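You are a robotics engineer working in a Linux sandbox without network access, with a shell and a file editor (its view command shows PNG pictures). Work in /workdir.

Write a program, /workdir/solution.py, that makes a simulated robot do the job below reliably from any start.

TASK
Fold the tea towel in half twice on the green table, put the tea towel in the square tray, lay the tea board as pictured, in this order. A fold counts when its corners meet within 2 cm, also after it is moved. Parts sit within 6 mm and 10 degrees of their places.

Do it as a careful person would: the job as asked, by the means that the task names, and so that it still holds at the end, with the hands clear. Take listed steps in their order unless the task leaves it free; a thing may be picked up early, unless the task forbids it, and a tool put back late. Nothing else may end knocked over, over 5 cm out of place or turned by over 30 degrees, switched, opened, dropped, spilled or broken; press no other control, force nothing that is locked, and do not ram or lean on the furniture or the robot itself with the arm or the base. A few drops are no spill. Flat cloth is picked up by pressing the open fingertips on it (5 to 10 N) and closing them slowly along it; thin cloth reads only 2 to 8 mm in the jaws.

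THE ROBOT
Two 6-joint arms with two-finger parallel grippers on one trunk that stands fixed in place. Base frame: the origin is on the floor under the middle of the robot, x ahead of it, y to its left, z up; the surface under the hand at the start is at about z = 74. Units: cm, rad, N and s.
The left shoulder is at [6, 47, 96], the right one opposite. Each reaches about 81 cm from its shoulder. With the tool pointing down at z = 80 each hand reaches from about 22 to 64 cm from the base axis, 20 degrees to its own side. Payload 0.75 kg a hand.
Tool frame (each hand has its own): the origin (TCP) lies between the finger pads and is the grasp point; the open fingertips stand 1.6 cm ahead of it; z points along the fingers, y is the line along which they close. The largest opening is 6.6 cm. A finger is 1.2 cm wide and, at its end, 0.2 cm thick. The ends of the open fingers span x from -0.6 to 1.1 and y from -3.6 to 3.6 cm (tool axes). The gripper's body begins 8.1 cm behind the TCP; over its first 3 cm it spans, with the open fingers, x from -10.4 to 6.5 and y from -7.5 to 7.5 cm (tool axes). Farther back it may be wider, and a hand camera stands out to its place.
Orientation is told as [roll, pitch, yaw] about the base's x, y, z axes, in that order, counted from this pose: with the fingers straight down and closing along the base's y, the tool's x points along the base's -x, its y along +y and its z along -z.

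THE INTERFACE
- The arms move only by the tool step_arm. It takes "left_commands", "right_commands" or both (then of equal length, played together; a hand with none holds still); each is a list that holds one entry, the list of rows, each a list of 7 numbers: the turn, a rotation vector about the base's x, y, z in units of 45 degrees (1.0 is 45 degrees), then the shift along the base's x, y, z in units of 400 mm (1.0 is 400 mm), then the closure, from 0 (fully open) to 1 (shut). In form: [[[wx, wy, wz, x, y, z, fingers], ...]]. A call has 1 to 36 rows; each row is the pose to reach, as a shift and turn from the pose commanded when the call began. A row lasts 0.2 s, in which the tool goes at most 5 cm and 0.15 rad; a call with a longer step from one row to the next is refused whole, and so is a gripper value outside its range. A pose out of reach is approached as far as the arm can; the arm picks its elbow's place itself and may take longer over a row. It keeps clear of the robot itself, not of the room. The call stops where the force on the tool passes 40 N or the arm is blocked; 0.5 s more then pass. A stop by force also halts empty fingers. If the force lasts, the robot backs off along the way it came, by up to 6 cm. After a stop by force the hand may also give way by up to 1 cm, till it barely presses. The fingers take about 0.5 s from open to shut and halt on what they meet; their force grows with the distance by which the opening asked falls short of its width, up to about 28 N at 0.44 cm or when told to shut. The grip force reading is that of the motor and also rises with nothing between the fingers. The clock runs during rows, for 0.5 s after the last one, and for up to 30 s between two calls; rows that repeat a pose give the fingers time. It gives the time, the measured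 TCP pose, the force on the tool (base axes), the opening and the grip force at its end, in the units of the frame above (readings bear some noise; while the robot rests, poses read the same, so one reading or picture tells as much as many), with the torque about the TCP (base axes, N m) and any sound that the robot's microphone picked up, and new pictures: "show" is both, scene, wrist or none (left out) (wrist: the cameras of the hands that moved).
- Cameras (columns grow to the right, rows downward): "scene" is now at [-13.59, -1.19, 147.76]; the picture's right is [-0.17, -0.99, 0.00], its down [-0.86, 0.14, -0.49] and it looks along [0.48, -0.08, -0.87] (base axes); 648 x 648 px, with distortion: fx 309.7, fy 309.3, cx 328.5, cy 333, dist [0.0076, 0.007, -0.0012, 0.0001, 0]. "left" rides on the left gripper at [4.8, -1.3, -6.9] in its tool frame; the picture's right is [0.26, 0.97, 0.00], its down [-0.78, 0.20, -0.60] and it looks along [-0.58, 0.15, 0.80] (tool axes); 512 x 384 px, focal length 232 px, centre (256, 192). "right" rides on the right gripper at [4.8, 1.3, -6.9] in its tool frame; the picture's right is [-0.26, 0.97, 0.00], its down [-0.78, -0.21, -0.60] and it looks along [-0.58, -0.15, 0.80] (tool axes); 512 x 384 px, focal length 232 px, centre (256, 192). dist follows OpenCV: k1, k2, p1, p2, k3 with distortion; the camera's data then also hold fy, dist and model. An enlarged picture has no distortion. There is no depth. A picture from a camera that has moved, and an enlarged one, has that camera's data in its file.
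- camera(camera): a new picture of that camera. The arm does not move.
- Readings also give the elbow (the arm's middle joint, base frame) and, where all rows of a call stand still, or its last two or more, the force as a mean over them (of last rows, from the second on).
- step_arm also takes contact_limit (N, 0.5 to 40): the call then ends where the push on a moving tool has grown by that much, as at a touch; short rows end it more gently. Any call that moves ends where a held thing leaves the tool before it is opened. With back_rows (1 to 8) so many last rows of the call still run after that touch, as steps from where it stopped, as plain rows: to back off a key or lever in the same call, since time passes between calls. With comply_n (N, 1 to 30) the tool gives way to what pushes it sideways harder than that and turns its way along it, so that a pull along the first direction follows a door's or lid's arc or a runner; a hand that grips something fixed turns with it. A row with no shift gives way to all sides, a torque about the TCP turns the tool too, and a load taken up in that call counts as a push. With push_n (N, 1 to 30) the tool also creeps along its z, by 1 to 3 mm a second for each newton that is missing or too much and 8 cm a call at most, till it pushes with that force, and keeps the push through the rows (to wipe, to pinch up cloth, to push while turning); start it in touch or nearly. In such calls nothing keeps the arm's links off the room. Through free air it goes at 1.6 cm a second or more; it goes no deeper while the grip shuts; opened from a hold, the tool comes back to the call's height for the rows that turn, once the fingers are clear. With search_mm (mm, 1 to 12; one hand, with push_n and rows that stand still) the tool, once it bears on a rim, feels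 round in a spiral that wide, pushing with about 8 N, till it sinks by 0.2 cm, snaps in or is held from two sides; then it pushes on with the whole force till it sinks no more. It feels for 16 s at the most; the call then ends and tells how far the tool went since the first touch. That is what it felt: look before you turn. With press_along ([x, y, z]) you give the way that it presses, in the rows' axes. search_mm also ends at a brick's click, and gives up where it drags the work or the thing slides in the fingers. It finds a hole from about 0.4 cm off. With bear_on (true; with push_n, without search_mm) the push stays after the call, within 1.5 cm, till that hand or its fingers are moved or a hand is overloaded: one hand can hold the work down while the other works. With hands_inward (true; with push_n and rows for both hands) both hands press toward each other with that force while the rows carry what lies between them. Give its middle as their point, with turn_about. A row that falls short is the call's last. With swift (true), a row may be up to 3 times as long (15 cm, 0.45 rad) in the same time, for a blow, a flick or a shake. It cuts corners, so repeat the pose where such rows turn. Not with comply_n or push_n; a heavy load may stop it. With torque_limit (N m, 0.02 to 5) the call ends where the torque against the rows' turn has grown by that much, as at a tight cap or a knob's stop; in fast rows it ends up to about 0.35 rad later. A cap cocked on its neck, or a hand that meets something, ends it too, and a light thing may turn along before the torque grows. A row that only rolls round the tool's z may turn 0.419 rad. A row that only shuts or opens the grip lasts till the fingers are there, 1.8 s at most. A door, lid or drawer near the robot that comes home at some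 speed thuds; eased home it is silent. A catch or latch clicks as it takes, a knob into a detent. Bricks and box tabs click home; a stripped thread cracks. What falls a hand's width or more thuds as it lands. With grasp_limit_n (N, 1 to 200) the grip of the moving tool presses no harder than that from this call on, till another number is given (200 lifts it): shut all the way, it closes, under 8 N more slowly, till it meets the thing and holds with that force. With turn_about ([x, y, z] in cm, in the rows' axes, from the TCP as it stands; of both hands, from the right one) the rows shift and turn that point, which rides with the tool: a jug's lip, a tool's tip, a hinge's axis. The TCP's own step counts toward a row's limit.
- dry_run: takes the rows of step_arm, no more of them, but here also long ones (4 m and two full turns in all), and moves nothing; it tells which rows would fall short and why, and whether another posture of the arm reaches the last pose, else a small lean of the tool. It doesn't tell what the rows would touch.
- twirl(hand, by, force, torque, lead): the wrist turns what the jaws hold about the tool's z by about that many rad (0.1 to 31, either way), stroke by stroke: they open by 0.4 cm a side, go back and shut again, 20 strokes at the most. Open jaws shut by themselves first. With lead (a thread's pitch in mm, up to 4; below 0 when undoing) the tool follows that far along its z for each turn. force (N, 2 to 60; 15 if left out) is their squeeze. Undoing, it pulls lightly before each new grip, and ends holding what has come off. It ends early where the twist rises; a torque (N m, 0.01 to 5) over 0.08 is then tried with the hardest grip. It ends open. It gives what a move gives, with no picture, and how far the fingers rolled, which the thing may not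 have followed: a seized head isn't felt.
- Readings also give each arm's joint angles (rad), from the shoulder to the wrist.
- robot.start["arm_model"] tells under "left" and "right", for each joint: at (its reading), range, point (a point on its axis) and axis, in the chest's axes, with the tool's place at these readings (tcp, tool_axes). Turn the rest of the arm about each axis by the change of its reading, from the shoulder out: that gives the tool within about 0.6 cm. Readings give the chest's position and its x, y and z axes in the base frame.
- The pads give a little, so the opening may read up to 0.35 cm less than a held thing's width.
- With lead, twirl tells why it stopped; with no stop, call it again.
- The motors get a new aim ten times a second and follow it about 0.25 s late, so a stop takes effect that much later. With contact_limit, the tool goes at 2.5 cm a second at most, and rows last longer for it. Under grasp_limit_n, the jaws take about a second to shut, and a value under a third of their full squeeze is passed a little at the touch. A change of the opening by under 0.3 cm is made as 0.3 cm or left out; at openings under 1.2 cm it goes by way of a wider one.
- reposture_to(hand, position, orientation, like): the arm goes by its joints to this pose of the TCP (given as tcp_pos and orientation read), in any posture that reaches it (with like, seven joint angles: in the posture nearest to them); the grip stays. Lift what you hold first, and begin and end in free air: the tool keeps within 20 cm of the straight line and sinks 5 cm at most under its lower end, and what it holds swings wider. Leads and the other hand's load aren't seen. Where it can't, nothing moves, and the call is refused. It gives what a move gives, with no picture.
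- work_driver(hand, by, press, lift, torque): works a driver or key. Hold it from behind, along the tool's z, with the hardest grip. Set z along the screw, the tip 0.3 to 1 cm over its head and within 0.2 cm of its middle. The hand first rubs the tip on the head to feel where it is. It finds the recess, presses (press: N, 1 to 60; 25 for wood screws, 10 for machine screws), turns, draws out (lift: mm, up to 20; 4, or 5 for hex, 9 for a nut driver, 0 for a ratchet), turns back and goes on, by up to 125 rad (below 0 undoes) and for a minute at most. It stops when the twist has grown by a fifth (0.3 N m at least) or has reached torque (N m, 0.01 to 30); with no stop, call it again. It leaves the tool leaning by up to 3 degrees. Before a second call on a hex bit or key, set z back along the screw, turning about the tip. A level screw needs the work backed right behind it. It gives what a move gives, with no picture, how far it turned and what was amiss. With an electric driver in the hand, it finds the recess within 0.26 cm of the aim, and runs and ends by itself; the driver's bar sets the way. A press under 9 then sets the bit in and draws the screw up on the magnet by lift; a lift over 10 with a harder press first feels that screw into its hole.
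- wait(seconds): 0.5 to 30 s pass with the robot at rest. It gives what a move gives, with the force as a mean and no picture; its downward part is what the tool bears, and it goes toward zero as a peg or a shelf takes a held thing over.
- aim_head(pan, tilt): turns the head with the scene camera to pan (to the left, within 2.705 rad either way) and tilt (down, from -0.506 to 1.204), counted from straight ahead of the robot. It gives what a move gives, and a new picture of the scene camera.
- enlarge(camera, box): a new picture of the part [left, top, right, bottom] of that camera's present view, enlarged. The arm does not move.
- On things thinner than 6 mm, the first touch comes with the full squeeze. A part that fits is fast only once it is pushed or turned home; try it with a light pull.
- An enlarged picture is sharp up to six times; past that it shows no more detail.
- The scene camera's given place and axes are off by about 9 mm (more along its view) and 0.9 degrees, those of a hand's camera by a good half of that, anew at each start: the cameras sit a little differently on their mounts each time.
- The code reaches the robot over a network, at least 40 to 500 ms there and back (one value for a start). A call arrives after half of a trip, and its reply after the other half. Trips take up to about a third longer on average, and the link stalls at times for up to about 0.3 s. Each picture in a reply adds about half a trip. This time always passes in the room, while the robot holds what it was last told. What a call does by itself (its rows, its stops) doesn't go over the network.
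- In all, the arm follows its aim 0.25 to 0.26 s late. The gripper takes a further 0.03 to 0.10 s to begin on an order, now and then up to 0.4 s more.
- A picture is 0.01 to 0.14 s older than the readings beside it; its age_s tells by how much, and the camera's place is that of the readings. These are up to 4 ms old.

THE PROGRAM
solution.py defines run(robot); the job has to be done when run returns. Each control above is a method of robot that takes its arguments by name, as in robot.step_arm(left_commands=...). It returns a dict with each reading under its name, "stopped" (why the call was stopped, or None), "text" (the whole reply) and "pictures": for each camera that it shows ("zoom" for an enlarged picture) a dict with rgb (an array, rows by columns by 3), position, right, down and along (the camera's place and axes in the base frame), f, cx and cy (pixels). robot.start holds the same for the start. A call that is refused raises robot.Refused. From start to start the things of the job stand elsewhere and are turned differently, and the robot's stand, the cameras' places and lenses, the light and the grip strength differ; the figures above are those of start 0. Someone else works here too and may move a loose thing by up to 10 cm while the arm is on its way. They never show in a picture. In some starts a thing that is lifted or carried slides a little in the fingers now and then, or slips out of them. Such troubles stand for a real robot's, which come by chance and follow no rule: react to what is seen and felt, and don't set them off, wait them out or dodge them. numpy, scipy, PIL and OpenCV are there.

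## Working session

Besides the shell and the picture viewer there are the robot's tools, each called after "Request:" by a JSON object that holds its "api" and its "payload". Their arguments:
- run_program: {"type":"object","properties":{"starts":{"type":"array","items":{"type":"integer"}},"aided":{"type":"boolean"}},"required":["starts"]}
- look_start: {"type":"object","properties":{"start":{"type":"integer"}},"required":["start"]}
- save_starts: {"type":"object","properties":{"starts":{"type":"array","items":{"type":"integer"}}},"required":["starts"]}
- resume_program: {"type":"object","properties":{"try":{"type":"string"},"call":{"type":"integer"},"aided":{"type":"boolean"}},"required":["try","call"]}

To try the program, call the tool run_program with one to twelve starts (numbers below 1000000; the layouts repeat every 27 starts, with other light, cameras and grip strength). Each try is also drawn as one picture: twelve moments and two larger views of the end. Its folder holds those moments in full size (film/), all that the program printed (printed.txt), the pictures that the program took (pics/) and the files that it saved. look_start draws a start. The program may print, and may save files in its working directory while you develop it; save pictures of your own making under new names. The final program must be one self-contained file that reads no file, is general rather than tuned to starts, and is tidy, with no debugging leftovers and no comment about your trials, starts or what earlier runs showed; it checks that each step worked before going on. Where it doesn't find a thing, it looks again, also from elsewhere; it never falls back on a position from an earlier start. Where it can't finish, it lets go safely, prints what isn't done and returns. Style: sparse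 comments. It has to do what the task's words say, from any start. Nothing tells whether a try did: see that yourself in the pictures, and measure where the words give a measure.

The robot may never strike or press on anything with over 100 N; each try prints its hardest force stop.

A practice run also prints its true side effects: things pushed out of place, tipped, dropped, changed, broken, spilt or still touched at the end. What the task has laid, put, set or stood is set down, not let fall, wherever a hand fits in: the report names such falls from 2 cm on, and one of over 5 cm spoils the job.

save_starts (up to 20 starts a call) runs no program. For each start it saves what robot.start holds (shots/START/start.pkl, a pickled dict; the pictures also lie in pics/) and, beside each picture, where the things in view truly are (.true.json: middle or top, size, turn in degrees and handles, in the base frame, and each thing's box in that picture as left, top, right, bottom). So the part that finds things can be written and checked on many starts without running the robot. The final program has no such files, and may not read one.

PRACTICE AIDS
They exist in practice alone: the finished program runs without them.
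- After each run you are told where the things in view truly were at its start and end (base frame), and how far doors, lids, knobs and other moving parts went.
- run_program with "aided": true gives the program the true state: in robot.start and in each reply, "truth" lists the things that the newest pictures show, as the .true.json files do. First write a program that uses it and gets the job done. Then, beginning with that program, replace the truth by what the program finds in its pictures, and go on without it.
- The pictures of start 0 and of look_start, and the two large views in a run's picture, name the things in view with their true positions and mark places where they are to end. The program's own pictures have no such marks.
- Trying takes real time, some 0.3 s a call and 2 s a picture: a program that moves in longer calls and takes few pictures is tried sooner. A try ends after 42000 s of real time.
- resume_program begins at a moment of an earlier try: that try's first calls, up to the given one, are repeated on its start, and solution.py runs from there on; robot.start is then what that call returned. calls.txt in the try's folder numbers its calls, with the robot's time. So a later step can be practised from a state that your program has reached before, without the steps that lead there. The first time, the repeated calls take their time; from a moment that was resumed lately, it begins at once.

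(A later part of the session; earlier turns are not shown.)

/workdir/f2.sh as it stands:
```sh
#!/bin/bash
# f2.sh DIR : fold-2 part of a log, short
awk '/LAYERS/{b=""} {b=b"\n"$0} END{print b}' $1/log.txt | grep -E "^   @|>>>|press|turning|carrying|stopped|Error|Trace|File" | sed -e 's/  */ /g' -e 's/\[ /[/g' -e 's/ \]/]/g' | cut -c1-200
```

View /workdir/pics/a.png

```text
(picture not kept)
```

```bash
cd /workdir && cat src/g_cloth.py; for s in 41 68 95 30 57 84 12 39 21 48; do ./f2.sh runs/075_start$s | grep -E "strip|gath|rise|@ in" | head -4| cut -c1-170; done
```

```text
# ---------------------------------------------------------------- seeing the towel

TOWEL = 28.5
CHECK = 3.45
PACE = 0.25


def printed(u, v):
    """How dark the checks are at places on the towel, counted from its white corner."""
    first, second = (np.clip(0.5 + (0.775 - np.abs((w + 0.45) % CHECK - CHECK / 2)) / 0.2, 0, 1) for w in (u, v))
    return first + second + 1.2 * first * second


def standardised(samples):
    return unit(samples - samples.mean(-1, keepdims=True))


def patch(along, across, step=0.2):
    return Grid((along[0], across[0]), (along[1] + 0.01, across[1] + 0.01), step).xy.reshape(-1, 2)


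def left_of(direction):
    return np.stack([-direction[..., 1], direction[..., 0]], -1)


def crossing(first, second):
    """Where two lines meet, each given as a point and a normal."""
    return np.linalg.solve([first[1], second[1]], [first[0] @ first[1], second[0] @ second[1]])


class Cloth:
    """The towel seen from above: its outline, counter-clockwise, and where that is hem and corner."""

    def __init__(self, view, centre, floor, others, ground):
        self.grid = grid = Grid(centre[:2] - 30, centre[:2] + 30, 0.1)
        red, light, blue = np.moveaxis(grid.rectify(view, view.levels, floor + 0.1), -1, 0)
        self.ink = blue - red - light
        self.mask = towel_patch(view, grid, others, ground[MAP.index(grid.xy)], floor + 0.1)
        if not self.mask.any():
            raise Trouble("the towel is not in sight")
        contours = cv2.findContours(np.uint8(self.mask.T), cv2.RETR_EXTERNAL, cv2.CHAIN_APPROX_NONE)[0]
        points = grid.low + grid.step * max(contours, key=len)[::-1, 0]
        points = ndimage.gaussian_filter1d(points, 1.5, axis=0, mode="wrap")
        way = np.cumsum(norm(points - np.roll(points, 1, 0)))
        self.outline = np.stack([np.interp(np.arange(way[0], way[-1], PACE), way, v) for v in points.T], 1)
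        self.tangents = unit(ndimage.gaussian_filter1d(self.outline, 1 / PACE, axis=0, order=1, mode="wrap"))
        self.middle, self.area = grid.xy[self.mask].mean(0), self.mask.sum() * grid.step ** 2

    def likeness(self, origins, directions, points, patterns):
        """How well patches laid at origins along directions match each pattern, at best over small turns and shifts."""
        best = -1.0
        for angle in (-0.14, -0.07, 0.0, 0.07, 0.14):
            along = heading(angle_of(directions) + angle)[:, None]
            for shift in (-0.15, 0.0, 0.15):
                xy = origins[:, None] + points[:, :1] * along + (points[:, 1:] + shift) * left_of(along)
                seen = sample(self.ink, (xy - self.grid.low)[..., ::-1] / self.grid.step)
                best = np.maximum(best, standardised(seen) @ standardised(patterns).T)
        return best

    @cached_property
    def hems(self):
        """For each point of the outline, its likeness to the towel's white hem and to its blue one."""
        points = patch((-1.9, 1.9), (0.15, 2.95))
        u, v = points.T
        patterns = [printed(u + phase, depth) for depth in (v, TOWEL - v) for phase in np.arange(16) * CHECK / 16]
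        return self.likeness(self.outline, self.tangents, points, np.array(patterns)).reshape(-1, 2, 16).max(-1)

    @cached_property
    def tips(self):
        """The outline's sharp points as (index, turn of the outline there, likeness to a corner of the towel)."""
        arm = int(2.2 / PACE)
        onward, back = (unit(np.roll(self.outline, -k, 0) - self.outline) for k in (arm, -arm))
        bend = wrap(angle_of(onward) - angle_of(-back))
        index = np.flatnonzero((bend > 0.7) & (bend == ndimage.maximum_filter1d(bend, 2 * arm + 1, mode="wrap")))
        points = patch((0.15, 3.0), (0.15, 3.0))
        u, v = points.T
        patterns = np.array([printed(a, b) for a in (u, TOWEL - u) for b in (v, TOWEL - v)])
        along = heading(angle_of(onward + back)[index] - np.pi / 4)
        match = np.max([self.likeness(self.outline[index] + shift * along, along, points, patterns)
                        for shift in (-0.3, -0.15, 0.0)], (0, 2))
        return list(zip(index, bend[index], match))

    def pairs(self, crosswise=0.0):
        """Pairs of outline points to lift the towel by, the best first: (worth, first, second, known to be taut).

        Points on a hem are better than points on a fold, and best if they lie on the same hem.
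        Pairs that lie one ahead of the other are worth so much more as crosswise says.
        """
        count, likeness, kind = len(self.outline), self.hems.max(1), self.hems.argmax(1)
        corners, tips = (np.array([index for index, _, match in self.tips if match > least], int) for least in (0.9, 0.72))
        cramped = 4 - np.min(cdist(self.outline, self.outline[tips]), 1, initial=4)
        first, second = np.mgrid[:count:2, :count:2].reshape(2, -1)
        chord, steps = self.outline[second] - self.outline[first], (second - first) % count
        length, hem = norm(chord), np.clip((likeness - 0.72) / 0.18, 0, 1)
        askew = sum(np.abs(wrap(angle_of(self.tangents[index]) - angle_of(chord))) for index in (first, second))
        hemmed = np.cumsum(np.tile(likeness > 0.85, 2)) * PACE
        hemmed = hemmed[first + steps] - hemmed[first]
        same = ((kind[first] == kind[second]) & (steps * PACE < 27)
                & np.all((corners - first[:, None]) % count > steps[:, None], 1))
        straight = np.clip(1.2 - askew, 0, 1)
        alone = 5 * hem - 1.2 * cramped
        worth = (0.5 * np.minimum(length, 41 - length) + alone[first] + alone[second]
                 + same * hem[first] * hem[second] * (3 + straight * (5 + 0.3 * np.minimum(hemmed, 20))))
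        for start, end in zip(corners, np.roll(corners, -1)):
            whole = (end - start) % count
            if norm(self.outline[end] - self.outline[start]) > max(TOWEL - 3.5, whole * PACE - 3.5):
                worth += 6 * ((first - start) % count + steps < whole)
        worth += crosswise * unit(chord)[:, 0] ** 2
        worth[(length < 8) | (length > 26) | (2 * steps > count)] = -np.inf
        taut = same & (straight == 1) & (hemmed > length - 2)
        while worth.max(initial=-np.inf) > -np.inf:
            best = np.argmax(worth)
            yield worth[best], first[best], second[best], taut[best]
            worth[np.abs(first - first[best]) + np.abs(second - second[best]) < 2.5 / PACE] = -np.inf

    def side(self, outward, low=-0.35, high=0.35):
        """A line along part of the side that faces a direction, as a point and its outward normal."""
        ahead, aside = self.outline @ outward, self.outline @ left_of(outward)
        share = (aside - aside.min()) / np.ptp(aside) - 0.5
        facing = (share > low) & (share < high) & (self.tangents @ left_of(outward) > 0.7)
        points = self.outline[facing & (ahead > np.max(ahead[facing], initial=-np.inf) - 3)]
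        if len(points) < 6:
            raise Trouble("the towel has no straight side")
        dx, dy, x, y = cv2.fitLine(np.float32(points), cv2.DIST_L1, 0, 0.01, 0.01)[:, 0].astype(float)
        normal = np.array([dy, -dx])
        return np.array([x, y]), normal * np.sign(normal @ outward)

    @cached_property
    def corners(self):
        """Where the four sides meet: near left, near right, far right, far left."""
        yaw = wrap(4 * enclosing_box(self.outline)[0][2]) / 4
        sides = [self.side(heading(yaw + quarter * np.pi / 2)) for quarter in (1, 2, 3, 0)]
        return np.array([crossing(sides[k], sides[(k + 1) % 4]) for k in range(4)])

    def end(self, sense):
        """The left and the right corner of the near (-1) or the far (1) end, from the sides right next to them."""
        ahead = heading(wrap(4 * enclosing_box(self.outline)[0][2]) / 4)
        hem = self.side(sense * ahead, -0.42, 0.42)
        return [crossing(hem, self.side(side * left_of(ahead), *sorted(-side * sense * np.array([0.12, 0.45])))) for side in (1, -1)]

    @cached_property
    def ends(self):
        """For each of the corners, the tip of the outline near it that is most like a corner of the towel."""
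        index, _, match = map(np.array, zip(*self.tips))
        return self.outline[index[np.argmax(match - 0.08 * cdist(self.corners, self.outline[index]), 1)]]

    @property
    def is_open(self):
        """Whether it lies spread out but for some pleats."""
        return self.area > 0.76 * TOWEL ** 2 and norm(self.ends - np.roll(self.ends, 1, 0)).min() > TOWEL - 9

    @cached_property
    def ears(self):
        """The corners that are turned over."""
        if not self.is_open:
            return []
        index, _, match = map(np.array, zip(*self.tips))
        lack = cdist(self.corners, self.outline)
        return [k for k in range(4) if 0.85 < lack[k].min() < 6.5 and not np.any((match > 0.88) & (lack[k, index] < 3.5))]

    def flaws(self, width, length):
        """How far the sides differ from a rectangle's, how far the outline strays, and the worst lack at a corner."""
        corners = self.corners
        sides = np.roll(corners, -1, 0) - corners
        inside = np.min([(self.outline - corner) @ left_of(unit(side)) for corner, side in zip(corners, sides)], 0)
        lack = [norm(self.outline - corner).min() for corner in corners]
        return norm(sides) - [width, length, width, length], np.abs(inside).max(), max(lack)

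    def whiteness(self, outward):
        """Near 1 if the side that faces a direction is the white hem, near -1 if the opposite one is."""
        facing = self.tangents @ left_of(outward)
        white, blue = np.maximum(self.hems - 0.75, 0).T
        return np.tanh(np.sum((white - blue) * np.sign(facing) * (np.abs(facing) > 0.9)) / 3)

    def halfway(self, near, far, inward):
        """The middle of a side: there a white stripe ends, as counted from the white hem."""
        along, shifts = unit(far - near), np.arange(-1.7, 1.71, 0.05)
        points = (near + far) / 2 + shifts[:, None] * along
        xy = points[:, None] + np.arange(0.6, 4, 0.1)[:, None] * inward
        rise = np.mean(self.grid.read(self.ink, xy + 0.15 * along) - self.grid.read(self.ink, xy - 0.15 * along), 1)
        middle = points[np.argmax((np.abs(rise) + self.whiteness(-along) * rise) * np.exp(-shifts ** 2 / 3))]
        rim = self.outline[np.argmin(norm(self.outline - middle))]
        return middle + ((rim - middle) @ inward) * inward

    def middle_line(self):
        """The middles of the left and the right side, and the direction from the one to the other."""
        near_left, near_right, far_right, far_left = self.corners
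        across = unit(near_right + far_right - near_left - far_left)
        return [self.halfway(near_left, far_left, across), self.halfway(near_right, far_right, -across)], across
```

```bash
cd /workdir && cat src/f_hands.py src/e_porter.py
```

```text
# ---------------------------------------------------------------- moving the tea things

CRUISE = TABLE + 13.5
LOOK_BACK = 6.5


def other(hand):
    return HANDS[1 - HANDS.index(hand)]


class Porter:
    """Picks up the tea things and sets them down."""

    def __init__(self, rig, scene):
        self.rig, self.scene = rig, scene

    def options(self, thing, place, room=None):
        """Grasp costs for a thing as if it stood at a place."""
        under = [laid for laid in self.scene.laid if norm((laid.foot - place.foot)[:2]) < 1.5]
        room = room or Room(self.scene.heights([thing, *under]))
        return {hand: grasp_costs(hand, place, room) for hand in HANDS}

    def free_spots(self, thing, cost, count):
        """The best places for a thing on the bare table, by a map of costs."""
        span = thing.kind.span
        gap = MAP.distance_to(self.scene.heights([thing]) > TABLE) - span
        cost = cost + 4 * np.maximum(2.6 - gap, 0) ** 2
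        cost[(gap < 1.4) | (MAP.distance_to(~self.scene.ground) < thing.kind.radius + 2.8)] = np.inf
        for _ in range(count):
            if cost.min() == np.inf:
                return
            xy = MAP.peak(-cost)
            yield Thing(thing.kind, at(xy, TABLE), thing.yaw)
            cost[norm(MAP.xy - xy) < 3.5] = np.inf

    def stepping_stones(self, thing, taking, setting):
        """Stops on the table on the way to a place, each with the cost of the whole way and the plan to get there."""
        room = Room(self.scene.heights([thing]))
        takers = [hand for hand in HANDS if np.isfinite(taking[hand]).any()]
        if not takers:
            return
        far = [np.min([norm(MAP.xy - SHOULDER[hand][:2]) for hand in hands], 0) for hands in (takers, ["right"])]
        cost = sum(np.abs(np.clip(reach, 40, 54) - reach) for reach in far) + 0.05 * norm(MAP.xy - thing.foot[:2])
        for spot in self.free_spots(thing, cost, 10):
            there = self.options(thing, spot, room)
            for steps in range(0, len(YAWS), 2) if thing.kind is POT else [0]:
                turned = {hand: np.roll(costs, -steps, 1) for hand, costs in there.items()}
                first, second = best_plan(thing.kind, taking, turned), best_plan(thing.kind, turned, setting)
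                stop = Thing(thing.kind, spot.foot, spot.yaw + YAWS[steps])
                yield first.cost + second.cost + 0.03 * norm(spot.foot - thing.foot) + 1.0, stop, first

    def workable(self, thing, place, plan):
        return plan.cost < np.inf and all(strain(plan.hand, position, axes) < 1.1
                                          for position, axes, _ in carry_route(self.scene, thing, place, plan))

    def next_leg(self, thing, place):
        """Where a thing goes next on its way to a place, and by which plan; None if there is no way."""
        taking, setting = self.options(thing, thing), self.options(thing, place)
        direct = best_plan(thing.kind, taking, setting)
        if direct.cost < 3.5 and self.workable(thing, place, direct):
            return place, direct
        legs = [(direct.cost, place, direct), *self.stepping_stones(thing, taking, setting)]
        for cost, stop, plan in sorted(legs, key=lambda leg: leg[0])[:60]:
            if cost < np.inf and self.workable(thing, stop, plan):
                return stop, plan
        return None

    def fly(self, hand, position, axes, opening):
        """Bring an empty hand to a pose from above, with the other hand out of the way."""
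        rig = self.rig
        if norm(rig.position(other(hand)) - PARK[other(hand)]) > 5:
            rig.park([other(hand)])
        here, top = rig.position(hand), max(CRUISE, position[2] + 1.5)
        way = [(at(here, top), None, None)] if here[2] < top - 1 else []
        rig.move({hand: way + [(at(position, top), axes, opening), (position, None, None)]})

    def observe(self, hand, thing):
        """A thing as the hand's camera sees it near where it should be, or None."""
        kind = thing.kind
        view = self.rig.look(hand, thing.foot + kind.rims[0][1] * UP, kind.span + 1.5)
        foot, proof = fit_rims(view, kind, thing.foot, 1.2)
        return Thing(kind, foot, pot_yaw(view, foot) if kind is POT else 0.0, proof) if proof > 0.55 else None

    def approach(self, hand, position, axes, back, entry, tolerance):
        """Come to a pose against the direction back, lined up before the last stretch, the entry."""
        rig = self.rig
        for attempt in range(3):
            for gap in (1.3, 0.7, 0.3):
                if rig.go(hand, position + (entry + gap) * back, axes, rows=2, speed=2.0):
                    return False
                error = rig.position(hand) - position - (entry + gap) * back
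                lined_up = norm(np.cross(error, back)) < tolerance * (1 + attempt / 2 + (gap < 0.5) / 2)
                if lined_up and gap < 1 and abs(error @ back) < 0.25:
                    break
            if lined_up:
                break
            rig.go(hand, position + (entry + 2.2) * back, axes)
        else:
            return False
        for gap in (entry / 2, 0.0) if entry > 2 else (0.0,):
            if rig.go(hand, position + gap * back, axes, rows=2, speed=0.7):
                return False
        if (rig.position(hand) - position) @ back > 0.15:
            rig.go(hand, position, axes)
        return abs((rig.position(hand) - position) @ back) < 0.45

    def let_go(self, hand, kind):
        position, axes = self.rig.pose(hand)
        self.rig.move({hand: [(None, None, kind.jaws(0.6))] * 2 + [
            (position - 2 * axes[:, 2], None, None), (position - LOOK_BACK * axes[:, 2], None, kind.jaws())]}, rows=2)

    def holds(self, hand, kind):
        return -0.75 < self.rig.opening(hand) - kind.width < 0.45

    def take(self, thing, plan):
        rig, hand, kind = self.rig, plan.hand, thing.kind
        yaw = thing.yaw + plan.taking
        position, axes = grasp_pose(thing, plan.lean, yaw)
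        self.fly(hand, position - LOOK_BACK * axes[:, 2], axes, kind.jaws())
        seen = self.observe(hand, thing)
        if seen is None:
            return False
        thing.foot = seen.foot
        position, axes = grasp_pose(thing, plan.lean, yaw)
        entry = kind.height - kind.grip + kind.depth + kind.radius * np.sin(plan.lean) / 2
        if self.approach(hand, position, axes, -axes[:, 2], entry, 0.2):
            rig.move({hand: [(None, None, kind.width + 1.0 if kind is POT else 0.0)] * 2}, grasp_limit_n=20)
            if self.holds(hand, kind):
                return True
        self.let_go(hand, kind)
        return False

    def in_hand(self, hand, kind, foot):
        """Where a held thing's foot really is, given where it should be."""
        view = self.rig.look(hand, foot + kind.rims[0][1] * UP, kind.rims[0][0] + 1.0)
        seen, proof = fit_rims(view, kind, foot, 0.7)
        return seen if proof > 0.4 else foot

    def carry(self, thing, place, plan):
        """Take a thing to a place. Tells whether it was seen there in the end; the scene is kept up to date."""
        rig, hand, kind = self.rig, plan.hand, thing.kind
        if not self.take(thing, plan):
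            return False
        position, axes = rig.pose(hand)
        offset = axes.T @ (thing.foot - position) * [1, 0, 1]
        seated = place.foot[2] > TABLE
        entry, drop = kind.sink * seated, 0.6 * (kind is INFUSER and seated)
        route = carry_route(self.scene, thing, place, plan)
        goal, axes = grasp_pose(place, plan.lean, place.yaw + plan.setting)
        hover = goal + (entry + 2.2) * UP
        route += [(at(hover, max(hover[2] + 0.8, route[-1][0][2])), None, None), (hover, None, None)]
        done = not rig.move({hand: route[:1] + route}, speed=3.4) and self.holds(hand, kind)
        if done:
            if seated:
                position, held = rig.pose(hand)
                offset = held.T @ (self.in_hand(hand, kind, position + held @ offset) - position)
            goal = place.foot + drop * UP - axes @ offset
            done = self.approach(hand, goal, axes, UP, entry - drop, 0.12 if seated else 0.6)
        self.let_go(hand, kind)
        seen = self.observe(hand, place) if done else None
        if seen is not None:
            thing.foot, thing.yaw = seen.foot, seen.yaw
        return seen is not None

    def bring(self, thing, place):
        """Carry a thing to a place, by stops on the table if need be."""
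        for _ in range(4):
            leg = self.next_leg(thing, place)
            if leg is None or not self.carry(thing, *leg):
                return False
            if leg[0] is place:
                return True
        return False

    def ease(self, thing):
        return min(costs.min() for costs in self.options(thing, thing).values())

    def set_aside(self, thing, keep_out):
        """Move a thing to a free spot of the table outside an area."""
        taking, room = self.options(thing, thing), Room(self.scene.heights([thing]))
        takers = [hand for hand in HANDS if np.isfinite(taking[hand]).any()]
        if not takers:
            return False
        reach = np.min([norm(MAP.xy - SHOULDER[hand][:2]) for hand in takers], 0)
        margin = MAP.distance_to(keep_out) - thing.kind.span
        cost = np.abs(np.clip(reach, 28, 56) - reach) + 0.05 * norm(MAP.xy - thing.foot[:2]) + np.maximum(4 - margin, 0)
        legs = []
        for rank, spot in enumerate(self.free_spots(thing, np.where(margin > 0.5, cost, np.inf), 10)):
            plan = best_plan(thing.kind, taking, self.options(thing, spot, room))
            legs.append((plan.cost + 0.3 * rank, spot, plan))
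        for _, spot, plan in sorted(legs, key=lambda leg: leg[0]):
            if self.workable(thing, spot, plan):
                return self.carry(thing, spot, plan)
        return False

    def make_way(self, thing):
        """Move the nearest neighbour that can be taken away from a thing that cannot."""
        for neighbour in sorted(self.scene.loose, key=lambda near: norm(near.foot - thing.foot))[1:4]:
            if self.ease(neighbour) < np.inf:
                return self.set_aside(neighbour, norm(MAP.xy - thing.foot[:2]) < 13)
        return False

    def standing_in(self, area):
        gap = MAP.distance_to(area)
        return [thing for thing in self.scene.loose if gap[MAP.index(thing.foot)] < thing.kind.span - 0.3]

    def clear(self, area):
        """Take the tea things off an area of the table."""
        for _ in range(16):
            inside = self.standing_in(area)
            if not inside:
                return
            thing = min(inside, key=self.ease)
            if self.ease(thing) < np.inf:
                self.set_aside(thing, area)
            elif not self.make_way(thing):
                return
            self.scene.survey()

    def search(self):
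        """Look over the table with the hands' cameras for things that the head does not see."""
        for hand, side in (("right", -1), ("left", 1)):
            for x, y in ((30, 22), (30, 52), (48, 50), (48, 20), (36, 0)):
                if not any(self.scene.missing(kind) for kind in KINDS):
                    return
                position = np.array([x, side * y, TABLE + 27])
                self.fly(hand, position, facing(position, at([x + 18, side * y], TABLE), 0.65, 0.0), JAW)
                view = self.rig.calibrated(hand, self.rig.raw_look(hand, position - 27 * UP, 60))
                self.scene.spot(view, [x - 5, side * y - 22], [x + 38, side * y + 22])

    def lay(self, kind, place_now):
        """Put a thing of a kind in its place on the board, and see that it sits there."""
        scene = self.scene
        for _ in range(7):
            scene.survey()
            if not any(thing.kind is kind for thing in scene.loose):
                self.search()
            place = place_now()
            choice = [(self.ease(thing) + 0.03 * norm(thing.foot - place.foot), thing)
                      for thing in scene.loose if thing.kind is kind]
            if not choice:
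                continue
            cost, thing = min(choice, key=lambda entry: entry[0])
            if cost == np.inf:
                self.make_way(thing)
                continue
            for slack in (1.0, 1.3, 1.6):
                if not self.bring(thing, place):
                    break
                if norm((thing.foot - place.foot)[:2]) < 0.25 * slack and abs(wrap(thing.yaw - place.yaw)) < 0.08 * slack:
                    scene.loose.remove(thing)
                    scene.laid.append(thing)
                    return thing
        raise Trouble(f"a {kind.name} could not be put in its place")

    def lay_board(self):
        scene = self.scene
        rings = sorted(STAND_RINGS, key=lambda ring: -norm(on_board(scene.board, ring) - SHOULDER["right"][:2]))
        stands = [self.lay(STAND, lambda: Thing(STAND, at(on_board(scene.board, ring), DECK))) for ring in rings]
        for stand in stands:
            self.lay(CUP, lambda: Thing(CUP, stand.foot + 0.8 * UP))
        pot = self.lay(POT, lambda: Thing(POT, at(on_board(scene.board, POT_RING), DECK), scene.board[2]))
        self.lay(INFUSER, lambda: Thing(INFUSER, pot.foot + 2.25 * UP))
        self.lay(LID, lambda: Thing(LID, pot.foot + 5.3 * UP))


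# ---------------------------------------------------------------- planning grasps and ways

LEANS = np.radians([0, 10, 20, 30, 38, 45, 50, 55, 60])
YAWS = np.radians(np.arange(0, 360, 10))


@cache
def gripper_points(opening):
    """Points on the gripper's hull in tool axes, each with how far it lies behind the fingertips."""
    points = [[x, side * (opening / 2 + y), TIP - back] for back in (0, 0.7, 1.4, 2.2, 3.5, 5, 6.5, 8) for side in (1, -1)
              for x in (-0.6 - 0.1 * back, 0, 0.6 + 0.22 * back) for y in (0, 0.3 + 0.33 * back)]
    points += [[x, y, -6.4] for x in (3.0, 6.5) for y in (-2.5, 0, 2.5)]
    points += [[x, y, z] for x in (-3.5, 0, 3.5) for y in (-7.5, -5.2, 5.2, 7.5) for z in (-8.1, -12)]
    points += [[x, y, z] for z, back in ((-8.1, -10.4), (-10.7, -10.4), (-13.3, -12.3), (-16, -12.3))
               for x in np.linspace(back, 6.5, 8) for y in (-3.3, 0, 3.3)]
    points += [[x, y, z] for x in (-5, 0, 5) for y in (-4, 0, 4) for z in (-19, -22.5)]
    return np.array(points), np.minimum(TIP - np.array(points)[:, 2], 9)


class Room:
    """Tells how far the gripper stays from a map of heights."""

    def __init__(self, heights):
        self.levels = TABLE + np.r_[np.arange(0, 10, 0.25), 20]
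        self.gaps = np.stack([MAP.distance_to(heights > level + 0.01) for level in self.levels]) - MAP.step / 2

    def spare(self, position, axes, opening):
        points, back = gripper_points(opening)
        points = position + points @ axes.T
        level = np.searchsorted(self.levels, points[:, 2] + 0.05 - 0.1 * back) - 1
        gaps = self.gaps[(np.maximum(level, 0), *MAP.index(points))]
        return np.where((level < 0) & (back > 2), -1, gaps - 0.08 * back).min()


def grasp_pose(thing, lean, yaw):
    kind, axes = thing.kind, tool(yaw, lean, yaw)
    height = kind.grip + (0.1 if kind is POT else 0.3) * np.sin(lean)
    return thing.foot + height * UP + (kind.depth - TIP) * axes[:, 2], axes


def grasp_costs(hand, thing, room):
    """What each grasp costs, by lean and by yaw from the thing's own; infinite if blocked or out of reach."""
    costs = np.full((len(LEANS), len(YAWS)), np.inf)
    distance = norm((thing.foot - SHOULDER[hand])[:2])
    off = np.abs(wrap(thing.yaw + YAWS - bearing(hand, thing.foot)))
    for row, lean in enumerate(LEANS):
        near_enough = np.hypot(distance - 22 * np.sin(lean) * np.cos(off), 20 * np.sin(lean) * np.sin(off)) < 60
        for column in np.flatnonzero(near_enough & (off < (1.5 if row and distance > 40 else 2.7))):
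            position, axes = grasp_pose(thing, lean, thing.yaw + YAWS[column])
            spare = room.spare(position, axes, thing.kind.jaws())
            effort = strain(hand, position, axes) if spare > 0.1 else 1
            if effort < 1:
                costs[row, column] = 1.5 * effort ** 2 + 3 * max(0, 1 - spare) + 0.15 * off[column]
    return costs + LEANS[:, None] * (1.5 if thing.kind in (CUP, INFUSER, LID) else 2.5)


@dataclass
class Plan:
    cost: float
    hand: str
    lean: float
    taking: float   # the hand's yaw from the thing's own, where it is taken and where it is set down
    setting: float


def best_plan(kind, taking, setting):
    """Join the grasp costs of both hands at two places. The pot keeps its yaw in the hand."""
    plans = []
    for hand in HANDS:
        if kind is POT:
            total = taking[hand] + setting[hand]
            row, first = np.unravel_index(np.argmin(total), total.shape)
            last = first
        else:
            total = taking[hand].min(1) + setting[hand].min(1)
            row = np.argmin(total)
            first, last = np.argmin(taking[hand][row]), np.argmin(setting[hand][row])
        plans.append(Plan(total.min(), hand, LEANS[row], YAWS[first], YAWS[last]))
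    return min(plans, key=lambda plan: plan.cost)


def shortest_way(cost, start, end):
    """The cheapest way over the map, smoothed, in steps of about 1 cm."""
    cost = cost[::2, ::2]
    node = np.arange(cost.size).reshape(cost.shape)
    pairs = [(node[:-1], node[1:]), (node[:, :-1], node[:, 1:]), (node[:-1, :-1], node[1:, 1:]),
             (node[:-1, 1:], node[1:, :-1])]
    a, b = (np.concatenate([pair[k].ravel() for pair in pairs]) for k in (0, 1))
    xy = MAP.xy[::2, ::2].reshape(-1, 2)
    graph = coo_matrix((norm(xy[a] - xy[b]) * (cost.flat[a] + cost.flat[b]), (a, b)), shape=(cost.size,) * 2)
    first, last = (np.argmin(norm(xy - point[:2])) for point in (start, end))
    onward = dijkstra(graph, directed=False, indices=last, return_predecessors=True)[1]
    nodes = [first]
    while nodes[-1] != last:
        nodes.append(onward[nodes[-1]])
    way = np.vstack([start[:2], xy[nodes][1:-1], end[:2]])
    straight = np.linspace(way[0], way[-1], len(way))
    way[1:-1] = (straight + ndimage.gaussian_filter1d(way - straight, 1.5, axis=0))[1:-1]
    return way


def carry_route(scene, thing, place, plan):
    """Waypoints that keep a held thing low, round what stands in the way where that is possible."""
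    hand, kind = plan.hand, thing.kind
    heights = scene.heights([thing], towel=6.5).astype(np.float32)
    tall = heights > TABLE + 20
    heights[tall] = TABLE
    radius = norm(MAP.xy - SHOULDER[hand][:2])
    ends = [norm((end.foot - SHOULDER[hand])[:2]) for end in (thing, place)]
    awkward = np.maximum(radius - max(*ends, 55), 0) + np.maximum(min(*ends, 27 + 20 * np.sin(plan.lean)) - radius, 0)
    rise = cv2.dilate(heights, disc((kind.span + 2.4) / MAP.step)) - TABLE
    awkward += 3 * np.maximum(13 - MAP.distance_to(tall), 0) + 2 * ~shrunk(scene.ground, 6)
    way = shortest_way(1 + 0.3 * rise ** 2 + 5 * awkward, thing.foot, place.foot)
    offs = [wrap(end.yaw + yaw - bearing(hand, end.foot)) for end, yaw in ((thing, plan.taking), (place, plan.setting))]
    count = int(max(len(way) / 3.2, abs(offs[1] - offs[0]) / 0.1)) + 2
    way = np.stack([np.interp(np.linspace(0, len(way) - 1, count), np.arange(len(way)), v) for v in way.T], 1)
    padded = cv2.dilate(heights, disc(1.2 / MAP.step))
    body = np.vstack([at(radius * CIRCLE[::4], 0.0) for radius in np.arange(0.1, kind.radius + 0.2, 0.7)])
    poses, needs = [], []
    for xy, off in zip(way, np.linspace(*offs, count)):
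        yaw = bearing(hand, xy) + off
        position, axes = grasp_pose(Thing(kind, at(xy, 0.0)), plan.lean, yaw)
        points = [at(xy, 0.0) + body, position + gripper_points(kind.width)[0] @ axes.T]
        for limb in POT_LIMBS if kind is POT else ():
            points.append(at(xy + limb[:, :1] * heading(yaw - plan.taking), limb[:, 1] - 0.8))
        points = np.vstack(points)
        poses.append((position, axes))
        needs.append(np.max(padded[MAP.index(points)] - points[:, 2]) + 1.7)
    needs = ndimage.maximum_filter1d(needs, 3)
    needs = np.max([need - 2.5 * np.abs(np.arange(count) - k) for k, need in enumerate(needs)], 0)
    return [(position + need * UP, axes, None) for (position, axes), need in zip(poses, needs)]
```

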